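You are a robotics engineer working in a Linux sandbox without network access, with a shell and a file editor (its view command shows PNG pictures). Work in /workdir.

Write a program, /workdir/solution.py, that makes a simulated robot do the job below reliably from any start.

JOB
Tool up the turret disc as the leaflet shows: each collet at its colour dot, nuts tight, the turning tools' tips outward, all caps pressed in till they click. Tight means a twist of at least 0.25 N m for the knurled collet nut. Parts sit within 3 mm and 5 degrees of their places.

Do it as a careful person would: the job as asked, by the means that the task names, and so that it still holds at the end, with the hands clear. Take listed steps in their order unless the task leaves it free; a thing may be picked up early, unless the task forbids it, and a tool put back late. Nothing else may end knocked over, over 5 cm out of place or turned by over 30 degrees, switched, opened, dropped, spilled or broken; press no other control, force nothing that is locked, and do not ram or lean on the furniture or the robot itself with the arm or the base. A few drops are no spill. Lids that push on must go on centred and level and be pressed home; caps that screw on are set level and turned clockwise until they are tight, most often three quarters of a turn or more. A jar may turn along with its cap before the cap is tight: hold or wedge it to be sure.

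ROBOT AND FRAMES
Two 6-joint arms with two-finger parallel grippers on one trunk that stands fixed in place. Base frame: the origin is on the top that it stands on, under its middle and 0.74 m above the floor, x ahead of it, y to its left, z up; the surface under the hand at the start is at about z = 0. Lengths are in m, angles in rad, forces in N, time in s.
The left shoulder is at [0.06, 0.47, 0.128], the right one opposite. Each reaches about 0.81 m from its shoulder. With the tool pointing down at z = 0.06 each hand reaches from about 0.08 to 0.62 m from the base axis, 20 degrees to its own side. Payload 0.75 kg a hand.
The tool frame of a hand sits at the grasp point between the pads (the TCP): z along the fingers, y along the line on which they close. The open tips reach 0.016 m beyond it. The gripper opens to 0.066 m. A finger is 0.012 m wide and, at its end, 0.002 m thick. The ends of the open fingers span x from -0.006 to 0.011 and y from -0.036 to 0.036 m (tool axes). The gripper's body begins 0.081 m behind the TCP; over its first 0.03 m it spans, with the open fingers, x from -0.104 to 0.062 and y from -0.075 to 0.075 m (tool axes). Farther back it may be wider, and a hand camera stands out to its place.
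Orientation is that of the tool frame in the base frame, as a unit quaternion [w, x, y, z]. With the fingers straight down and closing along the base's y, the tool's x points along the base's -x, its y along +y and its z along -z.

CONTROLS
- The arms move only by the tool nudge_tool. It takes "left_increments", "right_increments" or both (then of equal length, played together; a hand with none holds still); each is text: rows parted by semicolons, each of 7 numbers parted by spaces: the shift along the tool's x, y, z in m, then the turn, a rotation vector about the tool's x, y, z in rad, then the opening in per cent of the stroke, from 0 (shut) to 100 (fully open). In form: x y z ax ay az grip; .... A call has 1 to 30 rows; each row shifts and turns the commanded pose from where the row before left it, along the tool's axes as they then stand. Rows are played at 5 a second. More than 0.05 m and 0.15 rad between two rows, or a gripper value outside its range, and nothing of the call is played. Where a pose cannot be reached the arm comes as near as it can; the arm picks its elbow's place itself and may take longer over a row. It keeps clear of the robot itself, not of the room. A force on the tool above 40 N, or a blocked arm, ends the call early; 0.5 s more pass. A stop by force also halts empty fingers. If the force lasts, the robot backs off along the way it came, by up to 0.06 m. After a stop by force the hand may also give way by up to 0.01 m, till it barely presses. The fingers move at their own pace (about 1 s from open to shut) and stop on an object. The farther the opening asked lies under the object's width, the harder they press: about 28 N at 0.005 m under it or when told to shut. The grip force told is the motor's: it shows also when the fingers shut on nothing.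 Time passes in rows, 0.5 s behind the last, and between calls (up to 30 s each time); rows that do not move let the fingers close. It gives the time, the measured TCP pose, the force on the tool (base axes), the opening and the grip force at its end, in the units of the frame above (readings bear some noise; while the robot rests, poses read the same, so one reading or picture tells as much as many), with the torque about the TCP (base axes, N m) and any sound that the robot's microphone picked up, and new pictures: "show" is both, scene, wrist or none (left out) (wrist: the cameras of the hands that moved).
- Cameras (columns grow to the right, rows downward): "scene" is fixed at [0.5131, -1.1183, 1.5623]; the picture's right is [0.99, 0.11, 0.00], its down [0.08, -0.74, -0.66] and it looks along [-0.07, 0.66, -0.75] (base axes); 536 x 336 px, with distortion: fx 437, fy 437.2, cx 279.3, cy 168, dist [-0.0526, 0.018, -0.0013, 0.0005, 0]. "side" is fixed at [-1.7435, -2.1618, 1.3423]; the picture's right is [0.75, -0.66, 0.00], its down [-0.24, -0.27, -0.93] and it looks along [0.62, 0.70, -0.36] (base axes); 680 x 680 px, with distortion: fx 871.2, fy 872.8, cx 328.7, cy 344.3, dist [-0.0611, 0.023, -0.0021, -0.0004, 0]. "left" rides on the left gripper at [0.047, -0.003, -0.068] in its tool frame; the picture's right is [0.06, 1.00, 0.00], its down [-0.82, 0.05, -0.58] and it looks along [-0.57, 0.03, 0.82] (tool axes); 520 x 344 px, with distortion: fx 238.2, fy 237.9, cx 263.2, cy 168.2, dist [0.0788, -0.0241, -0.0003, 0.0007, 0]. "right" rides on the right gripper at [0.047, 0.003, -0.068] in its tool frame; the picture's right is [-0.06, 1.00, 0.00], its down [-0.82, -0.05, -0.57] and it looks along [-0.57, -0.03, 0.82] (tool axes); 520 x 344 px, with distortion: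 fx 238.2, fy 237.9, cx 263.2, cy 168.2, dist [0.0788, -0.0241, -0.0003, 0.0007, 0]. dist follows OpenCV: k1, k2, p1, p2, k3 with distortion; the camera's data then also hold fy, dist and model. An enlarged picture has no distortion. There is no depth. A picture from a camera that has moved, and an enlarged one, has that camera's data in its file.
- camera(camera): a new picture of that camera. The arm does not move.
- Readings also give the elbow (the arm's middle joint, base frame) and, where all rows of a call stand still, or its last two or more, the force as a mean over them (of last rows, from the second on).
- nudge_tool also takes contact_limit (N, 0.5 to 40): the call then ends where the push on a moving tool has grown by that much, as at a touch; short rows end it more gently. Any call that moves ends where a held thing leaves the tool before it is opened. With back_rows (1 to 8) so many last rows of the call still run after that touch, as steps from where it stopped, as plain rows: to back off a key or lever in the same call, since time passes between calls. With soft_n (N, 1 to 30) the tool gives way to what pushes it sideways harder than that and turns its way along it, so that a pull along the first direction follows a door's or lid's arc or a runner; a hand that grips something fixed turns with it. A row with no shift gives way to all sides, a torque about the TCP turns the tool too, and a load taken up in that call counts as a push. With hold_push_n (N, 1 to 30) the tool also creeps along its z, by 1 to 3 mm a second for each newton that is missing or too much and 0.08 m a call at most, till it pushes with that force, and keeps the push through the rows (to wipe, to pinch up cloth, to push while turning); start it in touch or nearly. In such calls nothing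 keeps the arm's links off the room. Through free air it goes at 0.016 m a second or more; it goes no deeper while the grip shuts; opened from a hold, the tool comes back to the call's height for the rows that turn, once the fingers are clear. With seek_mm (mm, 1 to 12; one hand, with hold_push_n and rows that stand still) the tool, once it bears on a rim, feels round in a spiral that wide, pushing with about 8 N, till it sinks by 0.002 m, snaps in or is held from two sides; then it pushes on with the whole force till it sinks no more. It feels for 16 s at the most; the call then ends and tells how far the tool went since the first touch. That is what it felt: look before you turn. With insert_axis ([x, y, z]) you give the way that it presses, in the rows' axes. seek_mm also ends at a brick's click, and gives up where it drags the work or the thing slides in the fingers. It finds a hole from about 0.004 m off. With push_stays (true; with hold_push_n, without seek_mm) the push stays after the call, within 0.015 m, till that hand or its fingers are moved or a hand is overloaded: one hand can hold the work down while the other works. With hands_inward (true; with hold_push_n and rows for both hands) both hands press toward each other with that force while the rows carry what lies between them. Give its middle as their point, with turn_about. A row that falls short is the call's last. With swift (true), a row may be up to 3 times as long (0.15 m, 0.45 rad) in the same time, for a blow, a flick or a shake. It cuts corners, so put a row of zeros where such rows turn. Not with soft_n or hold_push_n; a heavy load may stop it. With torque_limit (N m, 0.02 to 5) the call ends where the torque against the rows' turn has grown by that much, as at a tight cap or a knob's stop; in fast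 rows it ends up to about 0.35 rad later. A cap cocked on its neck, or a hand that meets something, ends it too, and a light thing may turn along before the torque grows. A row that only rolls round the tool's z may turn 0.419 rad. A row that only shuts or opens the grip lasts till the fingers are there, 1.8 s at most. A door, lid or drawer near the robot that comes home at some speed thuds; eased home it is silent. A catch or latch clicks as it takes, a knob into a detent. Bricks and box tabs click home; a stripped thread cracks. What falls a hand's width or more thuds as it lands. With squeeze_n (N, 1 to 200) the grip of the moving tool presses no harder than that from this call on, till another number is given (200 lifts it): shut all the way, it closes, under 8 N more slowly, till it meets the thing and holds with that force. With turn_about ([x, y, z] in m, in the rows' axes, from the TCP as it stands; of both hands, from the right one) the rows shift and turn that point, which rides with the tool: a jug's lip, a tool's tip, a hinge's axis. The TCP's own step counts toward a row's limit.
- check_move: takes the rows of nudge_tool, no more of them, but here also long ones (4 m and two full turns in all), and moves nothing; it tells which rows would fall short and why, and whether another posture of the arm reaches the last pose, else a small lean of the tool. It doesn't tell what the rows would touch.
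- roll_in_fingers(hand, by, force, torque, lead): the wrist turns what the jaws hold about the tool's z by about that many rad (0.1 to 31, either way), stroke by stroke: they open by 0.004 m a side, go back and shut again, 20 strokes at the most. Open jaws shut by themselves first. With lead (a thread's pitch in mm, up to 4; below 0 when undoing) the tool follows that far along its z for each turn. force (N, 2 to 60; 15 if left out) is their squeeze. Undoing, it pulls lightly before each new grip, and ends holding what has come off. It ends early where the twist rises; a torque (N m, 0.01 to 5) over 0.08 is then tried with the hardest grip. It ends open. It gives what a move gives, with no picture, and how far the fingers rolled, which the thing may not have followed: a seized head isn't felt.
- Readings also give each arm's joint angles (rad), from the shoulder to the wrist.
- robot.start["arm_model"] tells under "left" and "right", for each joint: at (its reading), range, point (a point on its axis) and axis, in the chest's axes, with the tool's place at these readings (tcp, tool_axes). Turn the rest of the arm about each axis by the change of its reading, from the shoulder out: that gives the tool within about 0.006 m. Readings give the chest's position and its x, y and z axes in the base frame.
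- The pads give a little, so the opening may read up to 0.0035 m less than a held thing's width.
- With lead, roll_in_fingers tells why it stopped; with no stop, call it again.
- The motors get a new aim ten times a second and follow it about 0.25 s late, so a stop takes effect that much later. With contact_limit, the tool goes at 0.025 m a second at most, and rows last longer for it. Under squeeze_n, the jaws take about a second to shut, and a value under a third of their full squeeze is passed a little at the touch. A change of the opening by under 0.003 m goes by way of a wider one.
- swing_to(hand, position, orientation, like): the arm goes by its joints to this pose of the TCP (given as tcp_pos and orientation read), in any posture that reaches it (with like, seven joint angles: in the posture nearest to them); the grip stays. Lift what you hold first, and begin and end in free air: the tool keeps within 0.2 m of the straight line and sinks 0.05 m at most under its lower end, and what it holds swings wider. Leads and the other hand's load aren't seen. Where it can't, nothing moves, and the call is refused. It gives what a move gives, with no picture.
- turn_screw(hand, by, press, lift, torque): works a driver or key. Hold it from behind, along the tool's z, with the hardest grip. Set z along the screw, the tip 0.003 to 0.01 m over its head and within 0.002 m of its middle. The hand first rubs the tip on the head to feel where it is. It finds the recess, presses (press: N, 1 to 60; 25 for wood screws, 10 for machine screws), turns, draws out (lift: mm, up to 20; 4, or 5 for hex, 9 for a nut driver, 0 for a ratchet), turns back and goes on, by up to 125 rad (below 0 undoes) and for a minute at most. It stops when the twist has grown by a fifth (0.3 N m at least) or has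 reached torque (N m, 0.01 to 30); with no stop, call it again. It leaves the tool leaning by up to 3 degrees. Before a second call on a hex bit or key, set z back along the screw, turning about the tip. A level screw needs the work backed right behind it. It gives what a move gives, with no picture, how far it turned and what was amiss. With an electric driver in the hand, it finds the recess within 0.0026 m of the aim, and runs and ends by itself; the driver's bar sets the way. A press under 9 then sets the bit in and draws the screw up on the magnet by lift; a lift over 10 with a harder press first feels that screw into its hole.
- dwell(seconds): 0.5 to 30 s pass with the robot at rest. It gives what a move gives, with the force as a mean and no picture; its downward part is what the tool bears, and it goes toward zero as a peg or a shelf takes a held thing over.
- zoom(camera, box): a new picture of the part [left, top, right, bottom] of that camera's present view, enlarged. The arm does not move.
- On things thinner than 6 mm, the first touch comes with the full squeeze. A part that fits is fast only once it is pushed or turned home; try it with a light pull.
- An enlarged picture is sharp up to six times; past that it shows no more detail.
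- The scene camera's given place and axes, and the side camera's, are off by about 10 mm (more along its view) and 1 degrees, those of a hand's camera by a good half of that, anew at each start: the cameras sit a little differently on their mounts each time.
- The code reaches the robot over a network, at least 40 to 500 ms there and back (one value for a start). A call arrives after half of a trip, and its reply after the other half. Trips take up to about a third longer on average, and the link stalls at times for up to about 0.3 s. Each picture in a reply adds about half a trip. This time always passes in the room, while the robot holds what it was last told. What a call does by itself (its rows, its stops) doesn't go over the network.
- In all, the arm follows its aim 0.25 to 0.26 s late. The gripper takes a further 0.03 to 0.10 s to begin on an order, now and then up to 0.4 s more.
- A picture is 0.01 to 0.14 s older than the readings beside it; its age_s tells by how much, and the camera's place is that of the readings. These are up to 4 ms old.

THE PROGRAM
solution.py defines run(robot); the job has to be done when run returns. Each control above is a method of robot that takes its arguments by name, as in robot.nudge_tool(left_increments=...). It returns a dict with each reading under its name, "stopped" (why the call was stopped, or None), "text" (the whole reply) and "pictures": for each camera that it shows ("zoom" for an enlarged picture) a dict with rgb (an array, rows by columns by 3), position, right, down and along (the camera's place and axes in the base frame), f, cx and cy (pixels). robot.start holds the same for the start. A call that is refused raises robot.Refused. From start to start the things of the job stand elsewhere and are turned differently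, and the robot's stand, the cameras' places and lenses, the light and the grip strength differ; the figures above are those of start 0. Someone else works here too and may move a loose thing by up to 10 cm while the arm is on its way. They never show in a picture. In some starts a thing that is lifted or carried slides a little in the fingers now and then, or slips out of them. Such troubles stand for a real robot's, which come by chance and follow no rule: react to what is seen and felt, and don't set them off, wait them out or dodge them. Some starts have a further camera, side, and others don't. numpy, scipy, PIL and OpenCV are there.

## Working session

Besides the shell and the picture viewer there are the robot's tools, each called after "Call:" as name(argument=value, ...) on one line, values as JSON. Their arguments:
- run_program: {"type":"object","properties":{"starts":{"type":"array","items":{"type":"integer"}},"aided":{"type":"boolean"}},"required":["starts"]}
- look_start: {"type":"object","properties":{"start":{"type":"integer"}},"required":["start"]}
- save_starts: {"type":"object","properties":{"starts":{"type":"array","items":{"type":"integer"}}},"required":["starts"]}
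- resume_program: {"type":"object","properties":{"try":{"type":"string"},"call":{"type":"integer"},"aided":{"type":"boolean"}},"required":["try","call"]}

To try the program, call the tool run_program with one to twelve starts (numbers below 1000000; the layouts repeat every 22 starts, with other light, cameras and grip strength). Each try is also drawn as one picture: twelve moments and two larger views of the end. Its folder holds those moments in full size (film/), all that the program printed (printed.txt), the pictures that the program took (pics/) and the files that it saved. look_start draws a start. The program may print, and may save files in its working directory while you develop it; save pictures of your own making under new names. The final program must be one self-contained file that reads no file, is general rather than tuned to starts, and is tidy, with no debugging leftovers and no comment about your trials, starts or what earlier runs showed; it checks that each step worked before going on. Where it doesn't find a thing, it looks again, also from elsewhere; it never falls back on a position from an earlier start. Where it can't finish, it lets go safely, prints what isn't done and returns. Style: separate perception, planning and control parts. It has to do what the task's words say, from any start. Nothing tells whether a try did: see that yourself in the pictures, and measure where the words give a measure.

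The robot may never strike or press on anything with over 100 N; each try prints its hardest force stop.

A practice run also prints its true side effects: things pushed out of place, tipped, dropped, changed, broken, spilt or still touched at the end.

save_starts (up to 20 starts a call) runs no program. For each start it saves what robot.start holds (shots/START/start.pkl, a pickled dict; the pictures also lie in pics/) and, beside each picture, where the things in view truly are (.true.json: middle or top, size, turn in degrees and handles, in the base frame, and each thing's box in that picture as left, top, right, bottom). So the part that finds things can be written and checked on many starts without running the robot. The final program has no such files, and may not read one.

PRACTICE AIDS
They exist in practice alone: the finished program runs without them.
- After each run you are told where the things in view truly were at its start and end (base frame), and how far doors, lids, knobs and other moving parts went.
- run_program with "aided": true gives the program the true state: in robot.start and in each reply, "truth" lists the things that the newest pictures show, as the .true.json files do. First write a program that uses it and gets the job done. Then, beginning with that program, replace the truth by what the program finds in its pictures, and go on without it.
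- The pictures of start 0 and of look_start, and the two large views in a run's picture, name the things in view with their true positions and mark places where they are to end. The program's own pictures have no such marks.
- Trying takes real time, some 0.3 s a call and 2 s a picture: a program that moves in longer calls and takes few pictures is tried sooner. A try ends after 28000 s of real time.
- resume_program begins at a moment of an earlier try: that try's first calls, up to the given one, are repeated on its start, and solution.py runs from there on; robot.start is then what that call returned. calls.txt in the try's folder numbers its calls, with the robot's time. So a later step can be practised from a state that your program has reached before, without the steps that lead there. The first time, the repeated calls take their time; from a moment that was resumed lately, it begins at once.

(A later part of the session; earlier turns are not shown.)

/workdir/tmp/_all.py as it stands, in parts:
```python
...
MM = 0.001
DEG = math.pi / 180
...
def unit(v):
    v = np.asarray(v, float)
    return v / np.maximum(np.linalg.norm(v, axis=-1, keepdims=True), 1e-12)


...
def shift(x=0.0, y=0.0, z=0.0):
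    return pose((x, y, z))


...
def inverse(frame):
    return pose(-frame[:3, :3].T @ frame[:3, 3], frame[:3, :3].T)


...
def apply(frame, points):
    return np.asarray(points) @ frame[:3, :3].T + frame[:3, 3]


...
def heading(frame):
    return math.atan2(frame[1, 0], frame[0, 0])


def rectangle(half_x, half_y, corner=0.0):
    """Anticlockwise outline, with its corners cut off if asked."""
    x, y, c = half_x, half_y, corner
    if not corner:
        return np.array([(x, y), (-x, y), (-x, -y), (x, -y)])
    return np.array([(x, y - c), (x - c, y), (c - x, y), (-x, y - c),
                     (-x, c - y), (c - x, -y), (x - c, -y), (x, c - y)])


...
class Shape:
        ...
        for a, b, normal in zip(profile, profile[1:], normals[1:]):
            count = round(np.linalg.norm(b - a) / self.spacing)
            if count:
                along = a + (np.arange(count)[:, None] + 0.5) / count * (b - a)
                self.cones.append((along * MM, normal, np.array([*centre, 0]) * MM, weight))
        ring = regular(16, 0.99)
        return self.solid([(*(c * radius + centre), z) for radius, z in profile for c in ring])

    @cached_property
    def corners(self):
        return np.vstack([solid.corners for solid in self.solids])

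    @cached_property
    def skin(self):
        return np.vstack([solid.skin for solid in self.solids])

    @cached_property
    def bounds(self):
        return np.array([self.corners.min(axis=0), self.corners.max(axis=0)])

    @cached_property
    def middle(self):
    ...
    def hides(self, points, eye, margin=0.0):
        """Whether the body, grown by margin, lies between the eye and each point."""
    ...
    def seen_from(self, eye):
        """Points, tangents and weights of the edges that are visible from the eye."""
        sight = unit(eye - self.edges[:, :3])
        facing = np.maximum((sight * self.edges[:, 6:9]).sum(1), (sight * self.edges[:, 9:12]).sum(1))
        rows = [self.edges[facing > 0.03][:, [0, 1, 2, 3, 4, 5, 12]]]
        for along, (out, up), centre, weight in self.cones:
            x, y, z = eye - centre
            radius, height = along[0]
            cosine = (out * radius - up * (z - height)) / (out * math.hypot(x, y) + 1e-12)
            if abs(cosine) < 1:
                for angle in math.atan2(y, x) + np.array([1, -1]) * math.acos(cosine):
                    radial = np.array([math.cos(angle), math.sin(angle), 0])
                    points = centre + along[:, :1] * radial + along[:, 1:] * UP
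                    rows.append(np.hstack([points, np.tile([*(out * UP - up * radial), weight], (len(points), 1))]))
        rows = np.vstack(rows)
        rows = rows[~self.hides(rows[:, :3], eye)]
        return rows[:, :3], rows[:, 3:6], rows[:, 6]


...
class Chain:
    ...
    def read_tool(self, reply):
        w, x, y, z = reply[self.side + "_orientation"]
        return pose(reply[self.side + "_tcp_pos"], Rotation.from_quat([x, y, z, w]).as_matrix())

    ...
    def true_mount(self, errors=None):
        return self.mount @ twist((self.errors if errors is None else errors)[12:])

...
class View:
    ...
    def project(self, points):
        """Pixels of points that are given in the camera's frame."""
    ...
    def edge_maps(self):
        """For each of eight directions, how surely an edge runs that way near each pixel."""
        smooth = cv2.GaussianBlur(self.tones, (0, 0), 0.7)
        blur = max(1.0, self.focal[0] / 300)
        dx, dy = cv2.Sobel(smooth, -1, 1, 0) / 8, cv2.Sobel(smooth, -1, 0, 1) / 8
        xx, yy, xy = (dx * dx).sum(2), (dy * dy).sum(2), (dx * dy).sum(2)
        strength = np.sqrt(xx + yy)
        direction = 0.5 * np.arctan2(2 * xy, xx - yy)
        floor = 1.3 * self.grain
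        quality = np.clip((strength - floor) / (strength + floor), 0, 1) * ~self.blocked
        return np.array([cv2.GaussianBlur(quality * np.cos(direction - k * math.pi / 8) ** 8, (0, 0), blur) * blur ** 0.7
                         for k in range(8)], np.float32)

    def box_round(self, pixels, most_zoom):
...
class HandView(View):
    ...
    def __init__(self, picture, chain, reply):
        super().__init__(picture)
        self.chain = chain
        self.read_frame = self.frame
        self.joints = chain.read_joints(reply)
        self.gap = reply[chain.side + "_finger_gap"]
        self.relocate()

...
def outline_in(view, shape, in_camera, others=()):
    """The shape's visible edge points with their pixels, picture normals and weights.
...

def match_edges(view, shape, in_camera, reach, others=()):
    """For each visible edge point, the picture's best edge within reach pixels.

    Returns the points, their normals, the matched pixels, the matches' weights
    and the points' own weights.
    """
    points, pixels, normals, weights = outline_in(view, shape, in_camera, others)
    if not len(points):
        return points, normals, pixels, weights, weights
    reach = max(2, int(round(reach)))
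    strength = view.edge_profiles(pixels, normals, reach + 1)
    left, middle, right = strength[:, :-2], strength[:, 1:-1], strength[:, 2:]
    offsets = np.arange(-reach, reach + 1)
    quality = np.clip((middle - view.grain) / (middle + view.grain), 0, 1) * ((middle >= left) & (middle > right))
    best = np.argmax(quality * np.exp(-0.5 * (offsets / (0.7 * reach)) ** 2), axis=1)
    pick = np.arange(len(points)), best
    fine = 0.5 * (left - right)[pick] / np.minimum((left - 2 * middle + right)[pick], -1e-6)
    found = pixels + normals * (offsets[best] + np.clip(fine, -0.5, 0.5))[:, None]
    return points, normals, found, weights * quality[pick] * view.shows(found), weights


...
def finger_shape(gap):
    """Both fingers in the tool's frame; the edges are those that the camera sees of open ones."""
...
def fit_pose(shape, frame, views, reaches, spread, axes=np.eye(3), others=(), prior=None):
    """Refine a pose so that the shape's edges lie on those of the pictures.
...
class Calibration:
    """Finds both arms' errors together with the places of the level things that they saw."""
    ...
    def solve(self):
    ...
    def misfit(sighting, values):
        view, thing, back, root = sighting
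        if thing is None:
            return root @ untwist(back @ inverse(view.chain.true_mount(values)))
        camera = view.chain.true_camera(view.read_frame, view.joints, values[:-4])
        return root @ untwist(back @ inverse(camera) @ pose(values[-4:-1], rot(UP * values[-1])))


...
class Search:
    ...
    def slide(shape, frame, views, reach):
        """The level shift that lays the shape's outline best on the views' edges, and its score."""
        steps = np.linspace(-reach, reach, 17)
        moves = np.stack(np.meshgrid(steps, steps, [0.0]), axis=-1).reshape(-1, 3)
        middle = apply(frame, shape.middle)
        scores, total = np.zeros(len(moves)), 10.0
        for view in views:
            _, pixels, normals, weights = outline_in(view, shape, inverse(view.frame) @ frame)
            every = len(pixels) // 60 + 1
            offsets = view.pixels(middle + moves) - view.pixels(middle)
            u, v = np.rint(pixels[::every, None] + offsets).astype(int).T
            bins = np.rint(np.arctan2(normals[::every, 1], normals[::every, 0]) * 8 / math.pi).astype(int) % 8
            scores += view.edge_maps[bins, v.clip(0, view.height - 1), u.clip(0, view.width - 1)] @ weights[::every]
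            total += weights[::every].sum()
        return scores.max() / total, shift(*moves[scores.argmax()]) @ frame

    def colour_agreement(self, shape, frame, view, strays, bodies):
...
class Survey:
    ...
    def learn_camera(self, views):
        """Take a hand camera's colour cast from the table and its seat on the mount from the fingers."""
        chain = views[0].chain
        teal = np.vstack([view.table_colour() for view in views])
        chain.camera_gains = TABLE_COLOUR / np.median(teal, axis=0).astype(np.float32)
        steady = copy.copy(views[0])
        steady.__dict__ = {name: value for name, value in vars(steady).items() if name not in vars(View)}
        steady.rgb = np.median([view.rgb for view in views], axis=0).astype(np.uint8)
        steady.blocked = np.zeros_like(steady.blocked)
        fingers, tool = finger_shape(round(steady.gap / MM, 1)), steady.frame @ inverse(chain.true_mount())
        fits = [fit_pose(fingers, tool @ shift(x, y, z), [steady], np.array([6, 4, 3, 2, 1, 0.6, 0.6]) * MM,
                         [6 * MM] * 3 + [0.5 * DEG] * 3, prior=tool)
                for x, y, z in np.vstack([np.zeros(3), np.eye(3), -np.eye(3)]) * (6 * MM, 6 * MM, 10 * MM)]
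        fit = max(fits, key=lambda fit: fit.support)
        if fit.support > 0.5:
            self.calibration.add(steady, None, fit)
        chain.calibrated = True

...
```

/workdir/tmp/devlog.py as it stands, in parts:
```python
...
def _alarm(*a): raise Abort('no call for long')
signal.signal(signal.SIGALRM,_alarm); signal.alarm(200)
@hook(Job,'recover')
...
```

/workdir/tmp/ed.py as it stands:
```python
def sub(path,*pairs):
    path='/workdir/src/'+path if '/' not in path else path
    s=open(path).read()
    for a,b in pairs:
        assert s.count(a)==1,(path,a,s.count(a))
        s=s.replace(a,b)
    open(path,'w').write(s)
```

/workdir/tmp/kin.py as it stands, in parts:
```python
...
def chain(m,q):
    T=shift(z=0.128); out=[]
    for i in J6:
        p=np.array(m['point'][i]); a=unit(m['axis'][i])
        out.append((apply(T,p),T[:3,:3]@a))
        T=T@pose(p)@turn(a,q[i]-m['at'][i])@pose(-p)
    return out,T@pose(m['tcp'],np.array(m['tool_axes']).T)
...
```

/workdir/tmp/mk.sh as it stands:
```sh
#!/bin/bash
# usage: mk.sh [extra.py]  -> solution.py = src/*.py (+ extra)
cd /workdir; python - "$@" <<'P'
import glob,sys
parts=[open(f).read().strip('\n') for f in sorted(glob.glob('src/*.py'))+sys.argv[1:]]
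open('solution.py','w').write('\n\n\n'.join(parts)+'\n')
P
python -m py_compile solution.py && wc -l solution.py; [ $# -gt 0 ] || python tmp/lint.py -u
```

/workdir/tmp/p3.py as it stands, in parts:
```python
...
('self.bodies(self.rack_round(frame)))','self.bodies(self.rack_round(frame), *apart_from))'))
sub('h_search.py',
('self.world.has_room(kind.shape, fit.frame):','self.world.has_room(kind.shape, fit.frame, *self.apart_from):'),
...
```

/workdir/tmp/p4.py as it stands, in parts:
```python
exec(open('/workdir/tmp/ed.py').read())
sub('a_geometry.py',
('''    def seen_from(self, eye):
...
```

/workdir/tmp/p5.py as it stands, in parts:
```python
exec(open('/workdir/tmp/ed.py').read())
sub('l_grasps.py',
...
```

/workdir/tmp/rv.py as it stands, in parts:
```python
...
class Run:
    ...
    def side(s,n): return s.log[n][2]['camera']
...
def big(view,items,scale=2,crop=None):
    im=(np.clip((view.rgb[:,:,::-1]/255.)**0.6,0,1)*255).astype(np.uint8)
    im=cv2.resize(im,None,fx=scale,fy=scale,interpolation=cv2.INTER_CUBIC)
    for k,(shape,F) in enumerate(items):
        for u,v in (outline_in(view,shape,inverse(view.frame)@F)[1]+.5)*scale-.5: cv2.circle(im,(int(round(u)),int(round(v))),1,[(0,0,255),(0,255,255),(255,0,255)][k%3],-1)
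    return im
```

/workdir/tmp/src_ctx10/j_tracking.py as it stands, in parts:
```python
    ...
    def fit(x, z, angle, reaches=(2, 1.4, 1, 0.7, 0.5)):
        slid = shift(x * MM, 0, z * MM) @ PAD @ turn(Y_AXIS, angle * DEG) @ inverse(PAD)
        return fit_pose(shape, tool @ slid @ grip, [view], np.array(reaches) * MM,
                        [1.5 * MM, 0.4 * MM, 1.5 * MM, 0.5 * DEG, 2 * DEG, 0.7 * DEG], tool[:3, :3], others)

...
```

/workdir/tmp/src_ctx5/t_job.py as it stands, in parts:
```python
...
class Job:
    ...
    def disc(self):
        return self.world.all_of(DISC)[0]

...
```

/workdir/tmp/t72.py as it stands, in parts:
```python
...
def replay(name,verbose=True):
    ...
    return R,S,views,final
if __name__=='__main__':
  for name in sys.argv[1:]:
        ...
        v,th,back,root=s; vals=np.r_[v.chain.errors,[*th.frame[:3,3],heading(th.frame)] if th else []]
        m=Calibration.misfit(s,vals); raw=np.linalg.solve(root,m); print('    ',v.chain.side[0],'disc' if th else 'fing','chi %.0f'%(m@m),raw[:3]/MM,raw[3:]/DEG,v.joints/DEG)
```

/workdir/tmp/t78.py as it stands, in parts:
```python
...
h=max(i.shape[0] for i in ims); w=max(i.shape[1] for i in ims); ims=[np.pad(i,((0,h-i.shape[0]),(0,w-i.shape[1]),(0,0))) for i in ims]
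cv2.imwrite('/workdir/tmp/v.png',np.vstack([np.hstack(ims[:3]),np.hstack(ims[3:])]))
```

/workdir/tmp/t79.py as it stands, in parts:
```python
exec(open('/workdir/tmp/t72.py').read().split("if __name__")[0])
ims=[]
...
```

```bash
cd /workdir; cp -r src tmp/src_ctx11; sed -i 's/signal.alarm(200)/signal.alarm(400)/g' tmp/devlog.py; cat tmp/ed.py; cat > tmp/p1.py <<'E'
exec(open('/workdir/tmp/ed.py').read())
sub('c_view',
('''    @cached_property
    def edge_maps(self):
        """For each of eight directions, how surely an edge runs that way near each pixel."""
        smooth = cv2.GaussianBlur(self.tones, (0, 0), 0.7)
        blur = max(1.0, self.focal[0] / 300)
''','''    def edge_evidence(self):
        """For each of eight directions, how surely an edge runs that way at each pixel."""
        smooth = cv2.GaussianBlur(self.tones, (0, 0), 0.7)
'''),
('''        return np.array([cv2.GaussianBlur(quality * np.cos(direction - k * math.pi / 8) ** 8, (0, 0), blur) * blur ** 0.7
                         for k in range(8)], np.float32)
''','''        return [quality * np.cos(direction - k * math.pi / 8) ** 8 for k in range(8)]

    @cached_property
    def edge_maps(self):
        """The edge evidence, blurred as suits a search among far things."""
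        blur = max(1.0, self.focal[0] / 300)
        return np.array([cv2.GaussianBlur(layer, (0, 0), blur) * blur ** 0.7 for layer in self.edge_evidence()], np.float32)

    def wide_edge_maps(self, radius):
        """The edge evidence, widened by so many pixels to either side."""
        kernel = cv2.getStructuringElement(cv2.MORPH_ELLIPSE, (2 * int(radius) + 1,) * 2)
        return np.array([cv2.GaussianBlur(cv2.dilate(cv2.GaussianBlur(layer, (0, 0), 1), kernel), (0, 0), radius)
                         for layer in self.edge_evidence()], np.float32)
'''),
('''        self.read_frame = self.frame
''','''        self.read_frame = chain.read_tool(reply) @ chain.mount
'''),
('''def match_edges(''','''def outline_scores(view, maps, shape, frame, moves):
    """How much of the shape's outline lies on a view's edge maps after each of some shifts, and how much there is."""
    into = inverse(view.frame)
    points, _, normals, weights = outline_in(view, shape, into @ frame)
    some = slice(None, None, len(points) // 60 + 1)
    u, v = np.rint(view.project(apply(into @ frame, points[some]) + (moves @ into[:3, :3].T)[:, None])).astype(int).T
    bins = np.rint(np.arctan2(normals[some, 1:], normals[some, :1]) * 8 / math.pi).astype(int) % 8
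    return weights[some] @ maps[bins, v.clip(0, view.height - 1), u.clip(0, view.width - 1)], weights[some].sum()


def match_edges('''))
sub('h_search',
('''        moves = np.stack(np.meshgrid(steps, steps, [0.0]), axis=-1).reshape(-1, 3)
        middle = apply(frame, shape.middle)
        scores, total = np.zeros(len(moves)), 10.0
        for view in views:
            _, pixels, normals, weights = outline_in(view, shape, inverse(view.frame) @ frame)
            every = len(pixels) // 60 + 1
            offsets = view.pixels(middle + moves) - view.pixels(middle)
            u, v = np.rint(pixels[::every, None] + offsets).astype(int).T
            bins = np.rint(np.arctan2(normals[::every, 1], normals[::every, 0]) * 8 / math.pi).astype(int) % 8
            scores += view.edge_maps[bins, v.clip(0, view.height - 1), u.clip(0, view.width - 1)] @ weights[::every]
            total += weights[::every].sum()
        return scores.max() / total, shift(*moves[scores.argmax()]) @ frame
''','''        moves = lattice(steps, steps, [0.0])
        scores, totals = zip(*(outline_scores(view, view.edge_maps, shape, frame, moves) for view in views))
        return sum(scores).max() / (sum(totals) + 10), shift(*moves[sum(scores).argmax()]) @ frame
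'''))
sub('a_geometry',
('''def rectangle(''','''def lattice(*axes):
    return np.stack(np.meshgrid(*axes, indexing="ij"), axis=-1).reshape(-1, len(axes))


def peaks(scores, places, count, apart):
    """The indices of the best scores whose places lie some way apart."""
    scores, chosen = scores.copy(), []
    for _ in range(count):
        chosen.append(scores.argmax())
        scores[np.linalg.norm(places - places[chosen[-1]], axis=1) < apart] = -np.inf
    return chosen


def rectangle('''),
('''        rows = rows[~self.hides(rows[:, :3], eye)]
        return rows[:, :3], rows[:, 3:6], rows[:, 6]''','''        rows = rows[~self.hides(rows[:, :3], eye)]
        broadside = np.linalg.norm(np.cross(unit(eye - rows[:, :3]), rows[:, 3:6]), axis=1)
        return rows[:, :3], rows[:, 3:6], rows[:, 6] * np.minimum(broadside / 0.3, 1)'''))
sub('i_survey',
('''        fits = [fit_pose(fingers, tool @ shift(x, y, z), [steady], np.array([6, 4, 3, 2, 1, 0.6, 0.6]) * MM,
                         [6 * MM] * 3 + [0.5 * DEG] * 3, prior=tool)
                for x, y, z in np.vstack([np.zeros(3), np.eye(3), -np.eye(3)]) * (6 * MM, 6 * MM, 10 * MM)]
''','''        steps = np.linspace(-15 * MM, 15 * MM, 21)
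        moves = lattice(steps, steps, 2 * steps) @ steady.frame[:3, :3].T
        scores, _ = outline_scores(steady, steady.wide_edge_maps(2), fingers, tool, moves)
        fits = [fit_pose(fingers, shift(*moves[i]) @ tool, [steady], np.array([2, 1.4, 1, 0.6, 0.6]) * MM,
                         [6 * MM] * 3 + [0.5 * DEG] * 3, prior=tool) for i in peaks(scores, moves, 8, 4 * MM)]
'''))
E
python tmp/p1.py; tmp/mk.sh | grep -v "unused local"; cat > tmp/t85.py <<'E'
exec(open('/workdir/tmp/t72.py').read().split("if __name__")[0])
old=Calibration.add
def add(s,view,thing,fit):
    if thing is None: print('   fingers',view.chain.side[0],'%.2f'%fit.support,end='')
    old(s,view,thing,fit)
Calibration.add=add
for name in sys.argv[1:]:
    print(name[-3:],end=''); R,S,views,final=replay(name); chis={'left':[],'right':[]}
    for s in S.calibration.sightings:
        v,th,back,root=s; m=Calibration.misfit(s,np.r_[v.chain.errors,[*th.frame[:3,3],heading(th.frame)] if th else []]); chis[v.chain.side].append(int(m@m))
    print('',chis,S.disc.frame[:3,3]*1000)
    pickle.dump(({k:c.errors for k,c in R.chains.items()},S.disc.frame),open('/workdir/tmp/cal_%s.pkl'%name,'wb'))
E
(python tmp/t85.py 037_start139 037_start140 037_start141 037_start142 035_start134 035_start135 > tmp/o1.txt 2>&1 &  python tmp/t85.py 037_start143 037_start144 037_start145 037_start146 035_start136 035_start137 > tmp/o2.txt 2>&1; wait); cat tmp/o1.txt tmp/o2.txt
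```

```text
def sub(path,*pairs):
    path='/workdir/src/'+path if '/' not in path else path
    s=open(path).read()
    for a,b in pairs:
        assert s.count(a)==1,(path,a,s.count(a))
        s=s.replace(a,b)
    open(path,'w').write(s)
2796 solution.py
unknown attrs: ['neighbors']
unused: ['__str__']
139   fingers l 0.90   fingers r 0.89 {'left': [0, 0, 1, 2, 2, 0, 0, 0], 'right': [6, 2, 0, 0, 1, 1, 1]} [368.  149.3  59.7]
140   fingers l 0.57   fingers r 0.90 {'left': [32, 5, 2, 6, 1, 4, 2, 2, 8], 'right': [4, 1, 2, 1, 3, 5, 1, 2]} [375.8 148.   59.1]
141   fingers l 0.87   fingers r 0.93 {'left': [5, 7, 1, 1, 0, 0, 0, 0, 0, 1], 'right': [4, 1, 0, 4, 1, 0, 1, 0]} [365.1 148.9  59.7]
142   fingers l 0.91   fingers r 0.89 {'left': [2, 1, 1, 5, 1, 0, 1, 1, 1, 2], 'right': [1, 2, 3, 4, 1, 0]} [365.7 151.4  59.8]
134   fingers l 0.82   fingers r 0.93 {'left': [2, 3, 13, 2, 5, 5, 5, 2], 'right': [1, 0, 2, 2, 0, 4, 0, 1, 2, 0]} [365.6 153.   59.6]
135Traceback (most recent call last):
  File "/workdir/tmp/t85.py", line 8, in <module>
    print(name[-3:],end=''); R,S,views,final=replay(name); chis={'left':[],'right':[]}
                                             ~~~~~~^^^^^^
  File "<string>", line 4, in replay
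  File "<string>", line 5, in __init__
FileNotFoundError: [Errno 2] No such file or directory: '/workdir/runs/035_start135/log.pkl'
143   fingers l 0.87   fingers r 0.83 {'left': [2, 1, 4, 12, 4, 2, 5, 3, 0], 'right': [2, 0, 1, 0, 0, 4]} [319.   96.4  59.8]
144   fingers l 0.82   fingers r 0.88 {'left': [4, 3, 2, 0, 1, 1, 0], 'right': [2, 0, 1, 0, 0, 0, 1, 0, 1]} [373.6 148.8  59.8]
145   fingers r 0.88 {'left': [4, 7, 1, 7, 4, 1, 1, 3], 'right': [0, 3, 1, 0, 0, 1, 2]} [319.   52.2  59.7]
146   fingers l 0.89   fingers r 0.84 {'left': [2, 4, 0, 5, 0, 0, 3, 1], 'right': [4, 0, 1, 7, 1, 0, 1, 0, 1]} [371.7 101.3  59.8]
136   fingers l 0.88   fingers r 0.92 {'left': [2, 0, 1, 5, 0, 0, 1, 1, 2, 2], 'right': [3, 2, 6, 4, 2, 2, 2, 1]} [318.4 104.2  59.6]
137   fingers l 0.88   fingers r 0.94 {'left': [6, 11, 1, 1, 2, 1, 2, 3, 1], 'right': [2, 0, 0, 0, 0, 0, 1, 3, 0, 1, 4]} [370.4  45.9  59.8]Traceback (most recent call last):
  File "/workdir/tmp/p1.py", line 2, in <module>
    sub('c_view',
    ~~~^^^^^^^^^^
    ('''    @cached_property
    ^^^^^^^^^^^^^^^^^^^^^^^^
    ...<36 lines>...
    
    
    def match_edges('''))
    ^^^^^^^^^^^^^^^^^^^^^
  File "<string>", line 3, in sub
FileNotFoundError: [Errno 2] No such file or directory: '/workdir/src/c_view'
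```

```bash
cd /workdir; sed -i "s|path='/workdir/src/'+path if '/' not in path else path|path='/workdir/src/'+path.removesuffix('.py')+'.py' if '/' not in path else path|" tmp/ed.py; python tmp/p1.py; tmp/mk.sh | grep -v "unused local"; (python tmp/t85.py 037_start139 037_start140 037_start141 037_start142 035_start134 035_start138 > tmp/o1.txt 2>&1 &  python tmp/t85.py 037_start143 037_start144 037_start145 037_start146 035_start136 035_start137 > tmp/o2.txt 2>&1; wait); cat tmp/o1.txt tmp/o2.txt
```

```text
2822 solution.py
unknown attrs: ['neighbors']
unused: ['__str__']
139   fingers l 0.90   fingers r 0.89 {'left': [0, 1, 0, 3, 1, 1, 0, 3], 'right': [7, 3, 1, 0, 1, 2, 1]} [367.5 150.2  59.7]
140   fingers l 0.86   fingers r 0.90 {'left': [0, 0, 0, 4, 1, 1, 0, 1, 2], 'right': [4, 2, 2, 4, 4, 5, 1, 2]} [375.2 149.2  59.6]
141   fingers l 0.87   fingers r 0.93 {'left': [6, 8, 2, 1, 1, 2, 0, 1, 1, 1], 'right': [4, 2, 1, 7, 1, 1, 0, 2]} [365.3 149.2  59.8]
142   fingers l 0.92   fingers r 0.89 {'left': [0, 0, 0, 3, 0, 0, 0, 1, 1, 1], 'right': [0, 1, 4, 2, 0, 0]} [365.  150.9  59.7]
134   fingers l 0.82   fingers r 0.93 {'left': [1, 1, 10, 3, 4, 7, 2, 2], 'right': [1, 1, 9, 1, 0, 3, 0, 1, 3, 1]} [365.5 152.8  59.6]
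138   fingers l 0.88   fingers r 0.94 {'left': [1, 3, 4, 2, 3, 17, 1, 3], 'right': [1, 1, 0, 3, 1, 0, 3, 0, 0, 2]} [372.1   0.3  59.6]
143   fingers l 0.87   fingers r 0.83 {'left': [1, 2, 3, 9, 6, 4, 9, 3, 3], 'right': [2, 0, 1, 0, 0, 3]} [318.7  95.3  59.8]
144   fingers l 0.82   fingers r 0.88 {'left': [5, 1, 1, 0, 0, 2, 1, 0], 'right': [2, 1, 2, 0, 1, 1, 2, 0, 1]} [373.1 149.3  59.8]
145   fingers l 0.67   fingers r 0.88 {'left': [1, 4, 23, 5, 15, 4, 2, 2, 5], 'right': [0, 2, 2, 1, 0, 1, 3]} [319.2  50.6  59.8]
146   fingers l 0.90   fingers r 0.84 {'left': [1, 2, 2, 5, 1, 0, 3, 0], 'right': [4, 0, 1, 3, 1, 0, 0, 0, 0]} [372.2 101.6  59.8]
136   fingers l 0.88   fingers r 0.92 {'left': [2, 0, 0, 4, 0, 0, 1, 2, 2, 1], 'right': [3, 5, 4, 3, 2, 2, 2, 3]} [318.2 103.1  59.6]
137   fingers l 0.88   fingers r 0.94 {'left': [4, 10, 0, 1, 3, 6, 1, 4, 0], 'right': [1, 1, 1, 1, 0, 1, 3, 3, 0, 2, 3]} [369.4  46.8  59.8]
```

```bash
cd /workdir; cat > tmp/t79.py <<'E'
exec(open('/workdir/tmp/t72.py').read().split("if __name__")[0])
R,S,views,final=replay(sys.argv[1]); side=sys.argv[2]
for s in S.calibration.sightings:
    v,th,back,root=s
    if v.chain.side!=side: continue
    m=Calibration.misfit(s,np.r_[v.chain.errors,[*th.frame[:3,3],heading(th.frame)] if th else []]); raw=np.linalg.solve(root,m); print('chi %.0f'%(m@m),raw[:3]/MM,raw[3:]/DEG,v.joints/DEG)
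    if th is None:
        print('mount',v.chain.errors[12:15]/MM,v.chain.errors[15:]/DEG, v.chain.errors[:12]/DEG)
        sh=finger_shape(round(v.gap/MM,1)); cv2.imwrite('/workdir/tmp/v.png',big(v,[(sh,v.frame@inverse(back)),(sh,v.frame@inverse(v.chain.true_mount()))],3))
E
python tmp/t79.py 037_start145 left; ls runs/037_start145 | head; grep -i disc runs/037_start145/*.txt | head -5 | cut -c1-250
```

```text
chi 1 [-0.3  0.3 -0.1] [ 0.2 -0.2  0.2] [-29.1 -34.8 105.2  -0.4 113.6   0.5]
mount [ 4.8 -4.4 -8.1] [1.2 0.4 0.2] [ 0.1 -0.1  0.2  0.   0.1 -1.1  0.   0.   0.  -0.  -0.1  0. ]
chi 4 [-0.6 -0.4  0.5] [-0.2  0.5  0.1] [-45.5  11.4  61.2   0.5 114.   44.7]
chi 24 [-3.6  1.3  3. ] [0.1 0.4 0.4] [-14.7  16.   54.8  -0.9 100.5  90.6]
chi 5 [ 0.7 -0.2 -0.6] [-0.2  0.3 -0.1] [-75.6  11.5  60.5   1.5 114.1 -45.4]
chi 15 [ 0.6 -0.7 -1.2] [-0.4  0.5 -0.2] [-60.2   0.2  74.9   0.3  95.4  46.3]
chi 5 [-0.1 -1.1  0.3] [-0.3  0.3 -0.1] [-44.7  14.2  55.8  -0.3  99.5  91.6]
chi 2 [ 0.3 -0.5 -0.6] [-0.2  0.1  0. ] [-75.2  15.1  53.6   0.7 100.8 -43.2]
chi 3 [0.3 0.8 1.4] [0.2 0.1 0.2] [-29.1 -34.8 105.2  -0.4 113.6   0.5]
chi 5 [-0.9 -0.3 -0.3] [0.5 0.8 0.1] [-45.5  19.9  52.8   0.7  84.4 -90.3]
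calls.txt
dev.txt
film
film.png
log.pkl
n0113_pre.png
n0127_held.png
n0129_seat.png
n0148_pre.png
n0150_pre.png
runs/037_start145/dev.txt:[129]  seat disc 0.58/312 [-0.5 -2.6  0.1]
```

View /workdir/tmp/v.png

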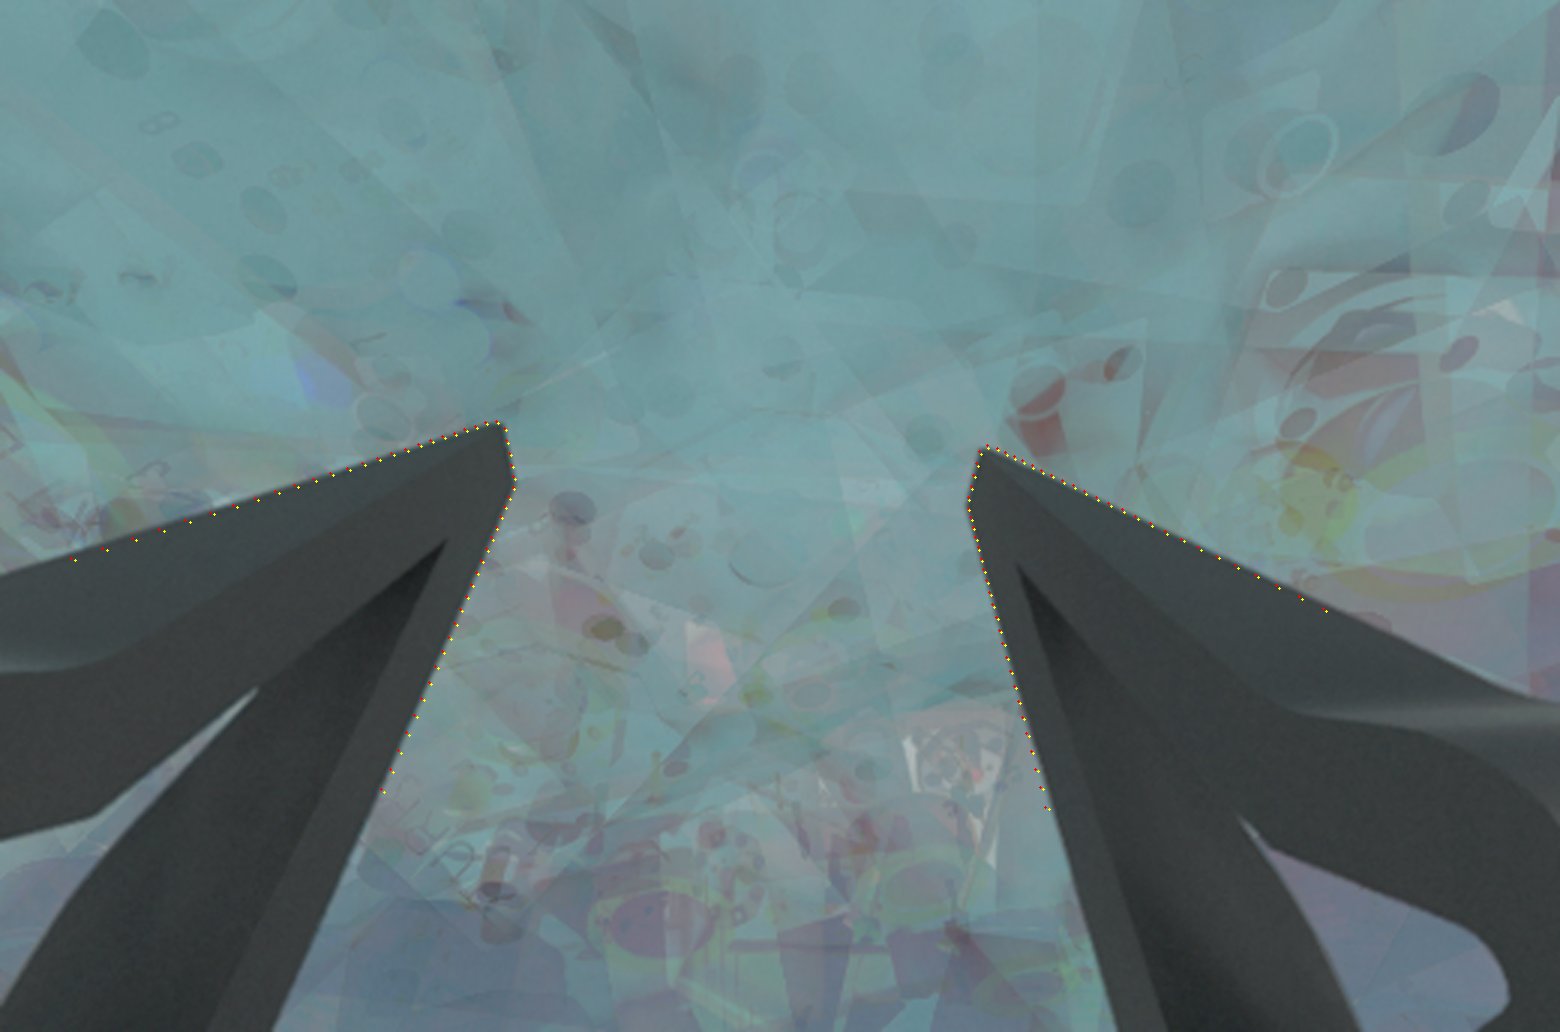

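```bash
cd /workdir; python - <<'E'
exec(open('/workdir/tmp/ed.py').read())
sub('i_survey',('''np.array([2, 1.4, 1, 0.6, 0.6]) * MM,
                         [6 * MM] * 3 + [0.5 * DEG] * 3, prior=tool)''','''np.array([2.5, 2, 2, 1.4, 1, 0.6, 0.6]) * MM,
                         [15 * MM] * 3 + [2 * DEG] * 3, prior=tool)'''))
E
tmp/mk.sh >/dev/null; sed -i "s/print('',chis,/print('',chis,[c.errors[15:]\/DEG for c in R.chains.values()],/" tmp/t85.py; (python tmp/t85.py 037_start139 037_start140 037_start141 037_start142 035_start134 035_start138 > tmp/o1.txt 2>&1 &  python tmp/t85.py 037_start143 037_start144 037_start145 037_start146 035_start136 035_start137 > tmp/o2.txt 2>&1; wait); cat tmp/o1.txt tmp/o2.txt
```

```text
139   fingers l 0.92   fingers r 0.93 {'left': [1, 1, 0, 4, 1, 1, 0, 3], 'right': [16, 3, 1, 0, 1, 2, 1]} [array([ 0. , -0.1,  0.3]), array([ 0.4, -0.4,  0.1])] [367.5 150.3  59.7]
140   fingers l 0.86   fingers r 0.90 {'left': [1, 1, 0, 4, 1, 1, 0, 1, 2], 'right': [4, 2, 2, 4, 4, 5, 1, 2]} [array([-0.2,  0.2, -0. ]), array([ 0.3, -0.3,  0.5])] [375.2 149.2  59.6]
141   fingers l 0.88   fingers r 0.94 {'left': [7, 8, 2, 1, 1, 2, 0, 1, 1, 1], 'right': [7, 2, 1, 7, 1, 1, 0, 2]} [array([0.1, 0.4, 0.1]), array([-0.2, -0.1,  0.4])] [365.3 149.2  59.8]
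142   fingers l 0.92   fingers r 0.91 {'left': [1, 0, 0, 3, 0, 0, 0, 1, 1, 1], 'right': [2, 1, 4, 2, 0, 0]} [array([ 0. , -0.1, -0.2]), array([0.4, 0. , 0.4])] [365.  150.9  59.7]
134   fingers l 0.84   fingers r 0.94 {'left': [4, 1, 9, 3, 3, 7, 3, 2], 'right': [2, 1, 9, 1, 0, 3, 0, 1, 2, 1]} [array([ 0.5,  0. , -0.1]), array([0.6, 0.1, 0.3])] [365.5 152.8  59.6]
138   fingers l 0.91   fingers r 0.95 {'left': [4, 3, 4, 2, 4, 17, 1, 3], 'right': [1, 1, 0, 3, 1, 0, 3, 0, 0, 2]} [array([ 0.6,  0.2, -0.1]), array([-0.3,  0.4, -0. ])] [372.1   0.3  59.6]
143   fingers l 0.88   fingers r 0.91 {'left': [2, 2, 3, 9, 6, 4, 9, 3, 3], 'right': [14, 1, 1, 0, 0, 4]} [array([ 0. ,  0. , -0.4]), array([-0.1,  0.4, -0.4])] [318.7  95.3  59.8]
144   fingers l 0.84   fingers r 0.88 {'left': [17, 2, 1, 0, 0, 2, 0], 'right': [3, 1, 2, 0, 1, 1, 2, 0, 1]} [array([-0.1,  0.2,  0.3]), array([-0.3, -0. ,  0.2])] [373.  149.5  59.8]
145   fingers l 0.89   fingers r 0.89 {'left': [9, 4, 24, 5, 15, 4, 2, 2, 5], 'right': [0, 2, 2, 1, 0, 1, 3]} [array([1.2, 0.5, 0.2]), array([-0. ,  0.1,  0.8])] [319.2  50.6  59.8]
146   fingers l 0.90   fingers r 0.91 {'left': [2, 1, 2, 5, 1, 0, 3, 0], 'right': [14, 0, 2, 3, 1, 0, 0, 0, 0]} [array([-0.1,  0.1,  0.2]), array([ 0.1,  0.2, -0.3])] [372.2 101.6  59.8]
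136   fingers l 0.89   fingers r 0.94 {'left': [3, 0, 0, 4, 0, 0, 1, 2, 2, 1], 'right': [6, 5, 4, 3, 2, 2, 2, 3]} [array([0.4, 0.2, 0.1]), array([ 0.3, -0.2,  0.1])] [318.3 103.1  59.6]
137   fingers l 0.89   fingers r 0.95 {'left': [3, 10, 0, 1, 3, 6, 1, 4, 0], 'right': [2, 1, 1, 1, 0, 1, 3, 3, 0, 2, 3]} [array([-0.7, -0.3,  0.5]), array([-0. , -0.2,  0.1])] [369.4  46.8  59.8]
```

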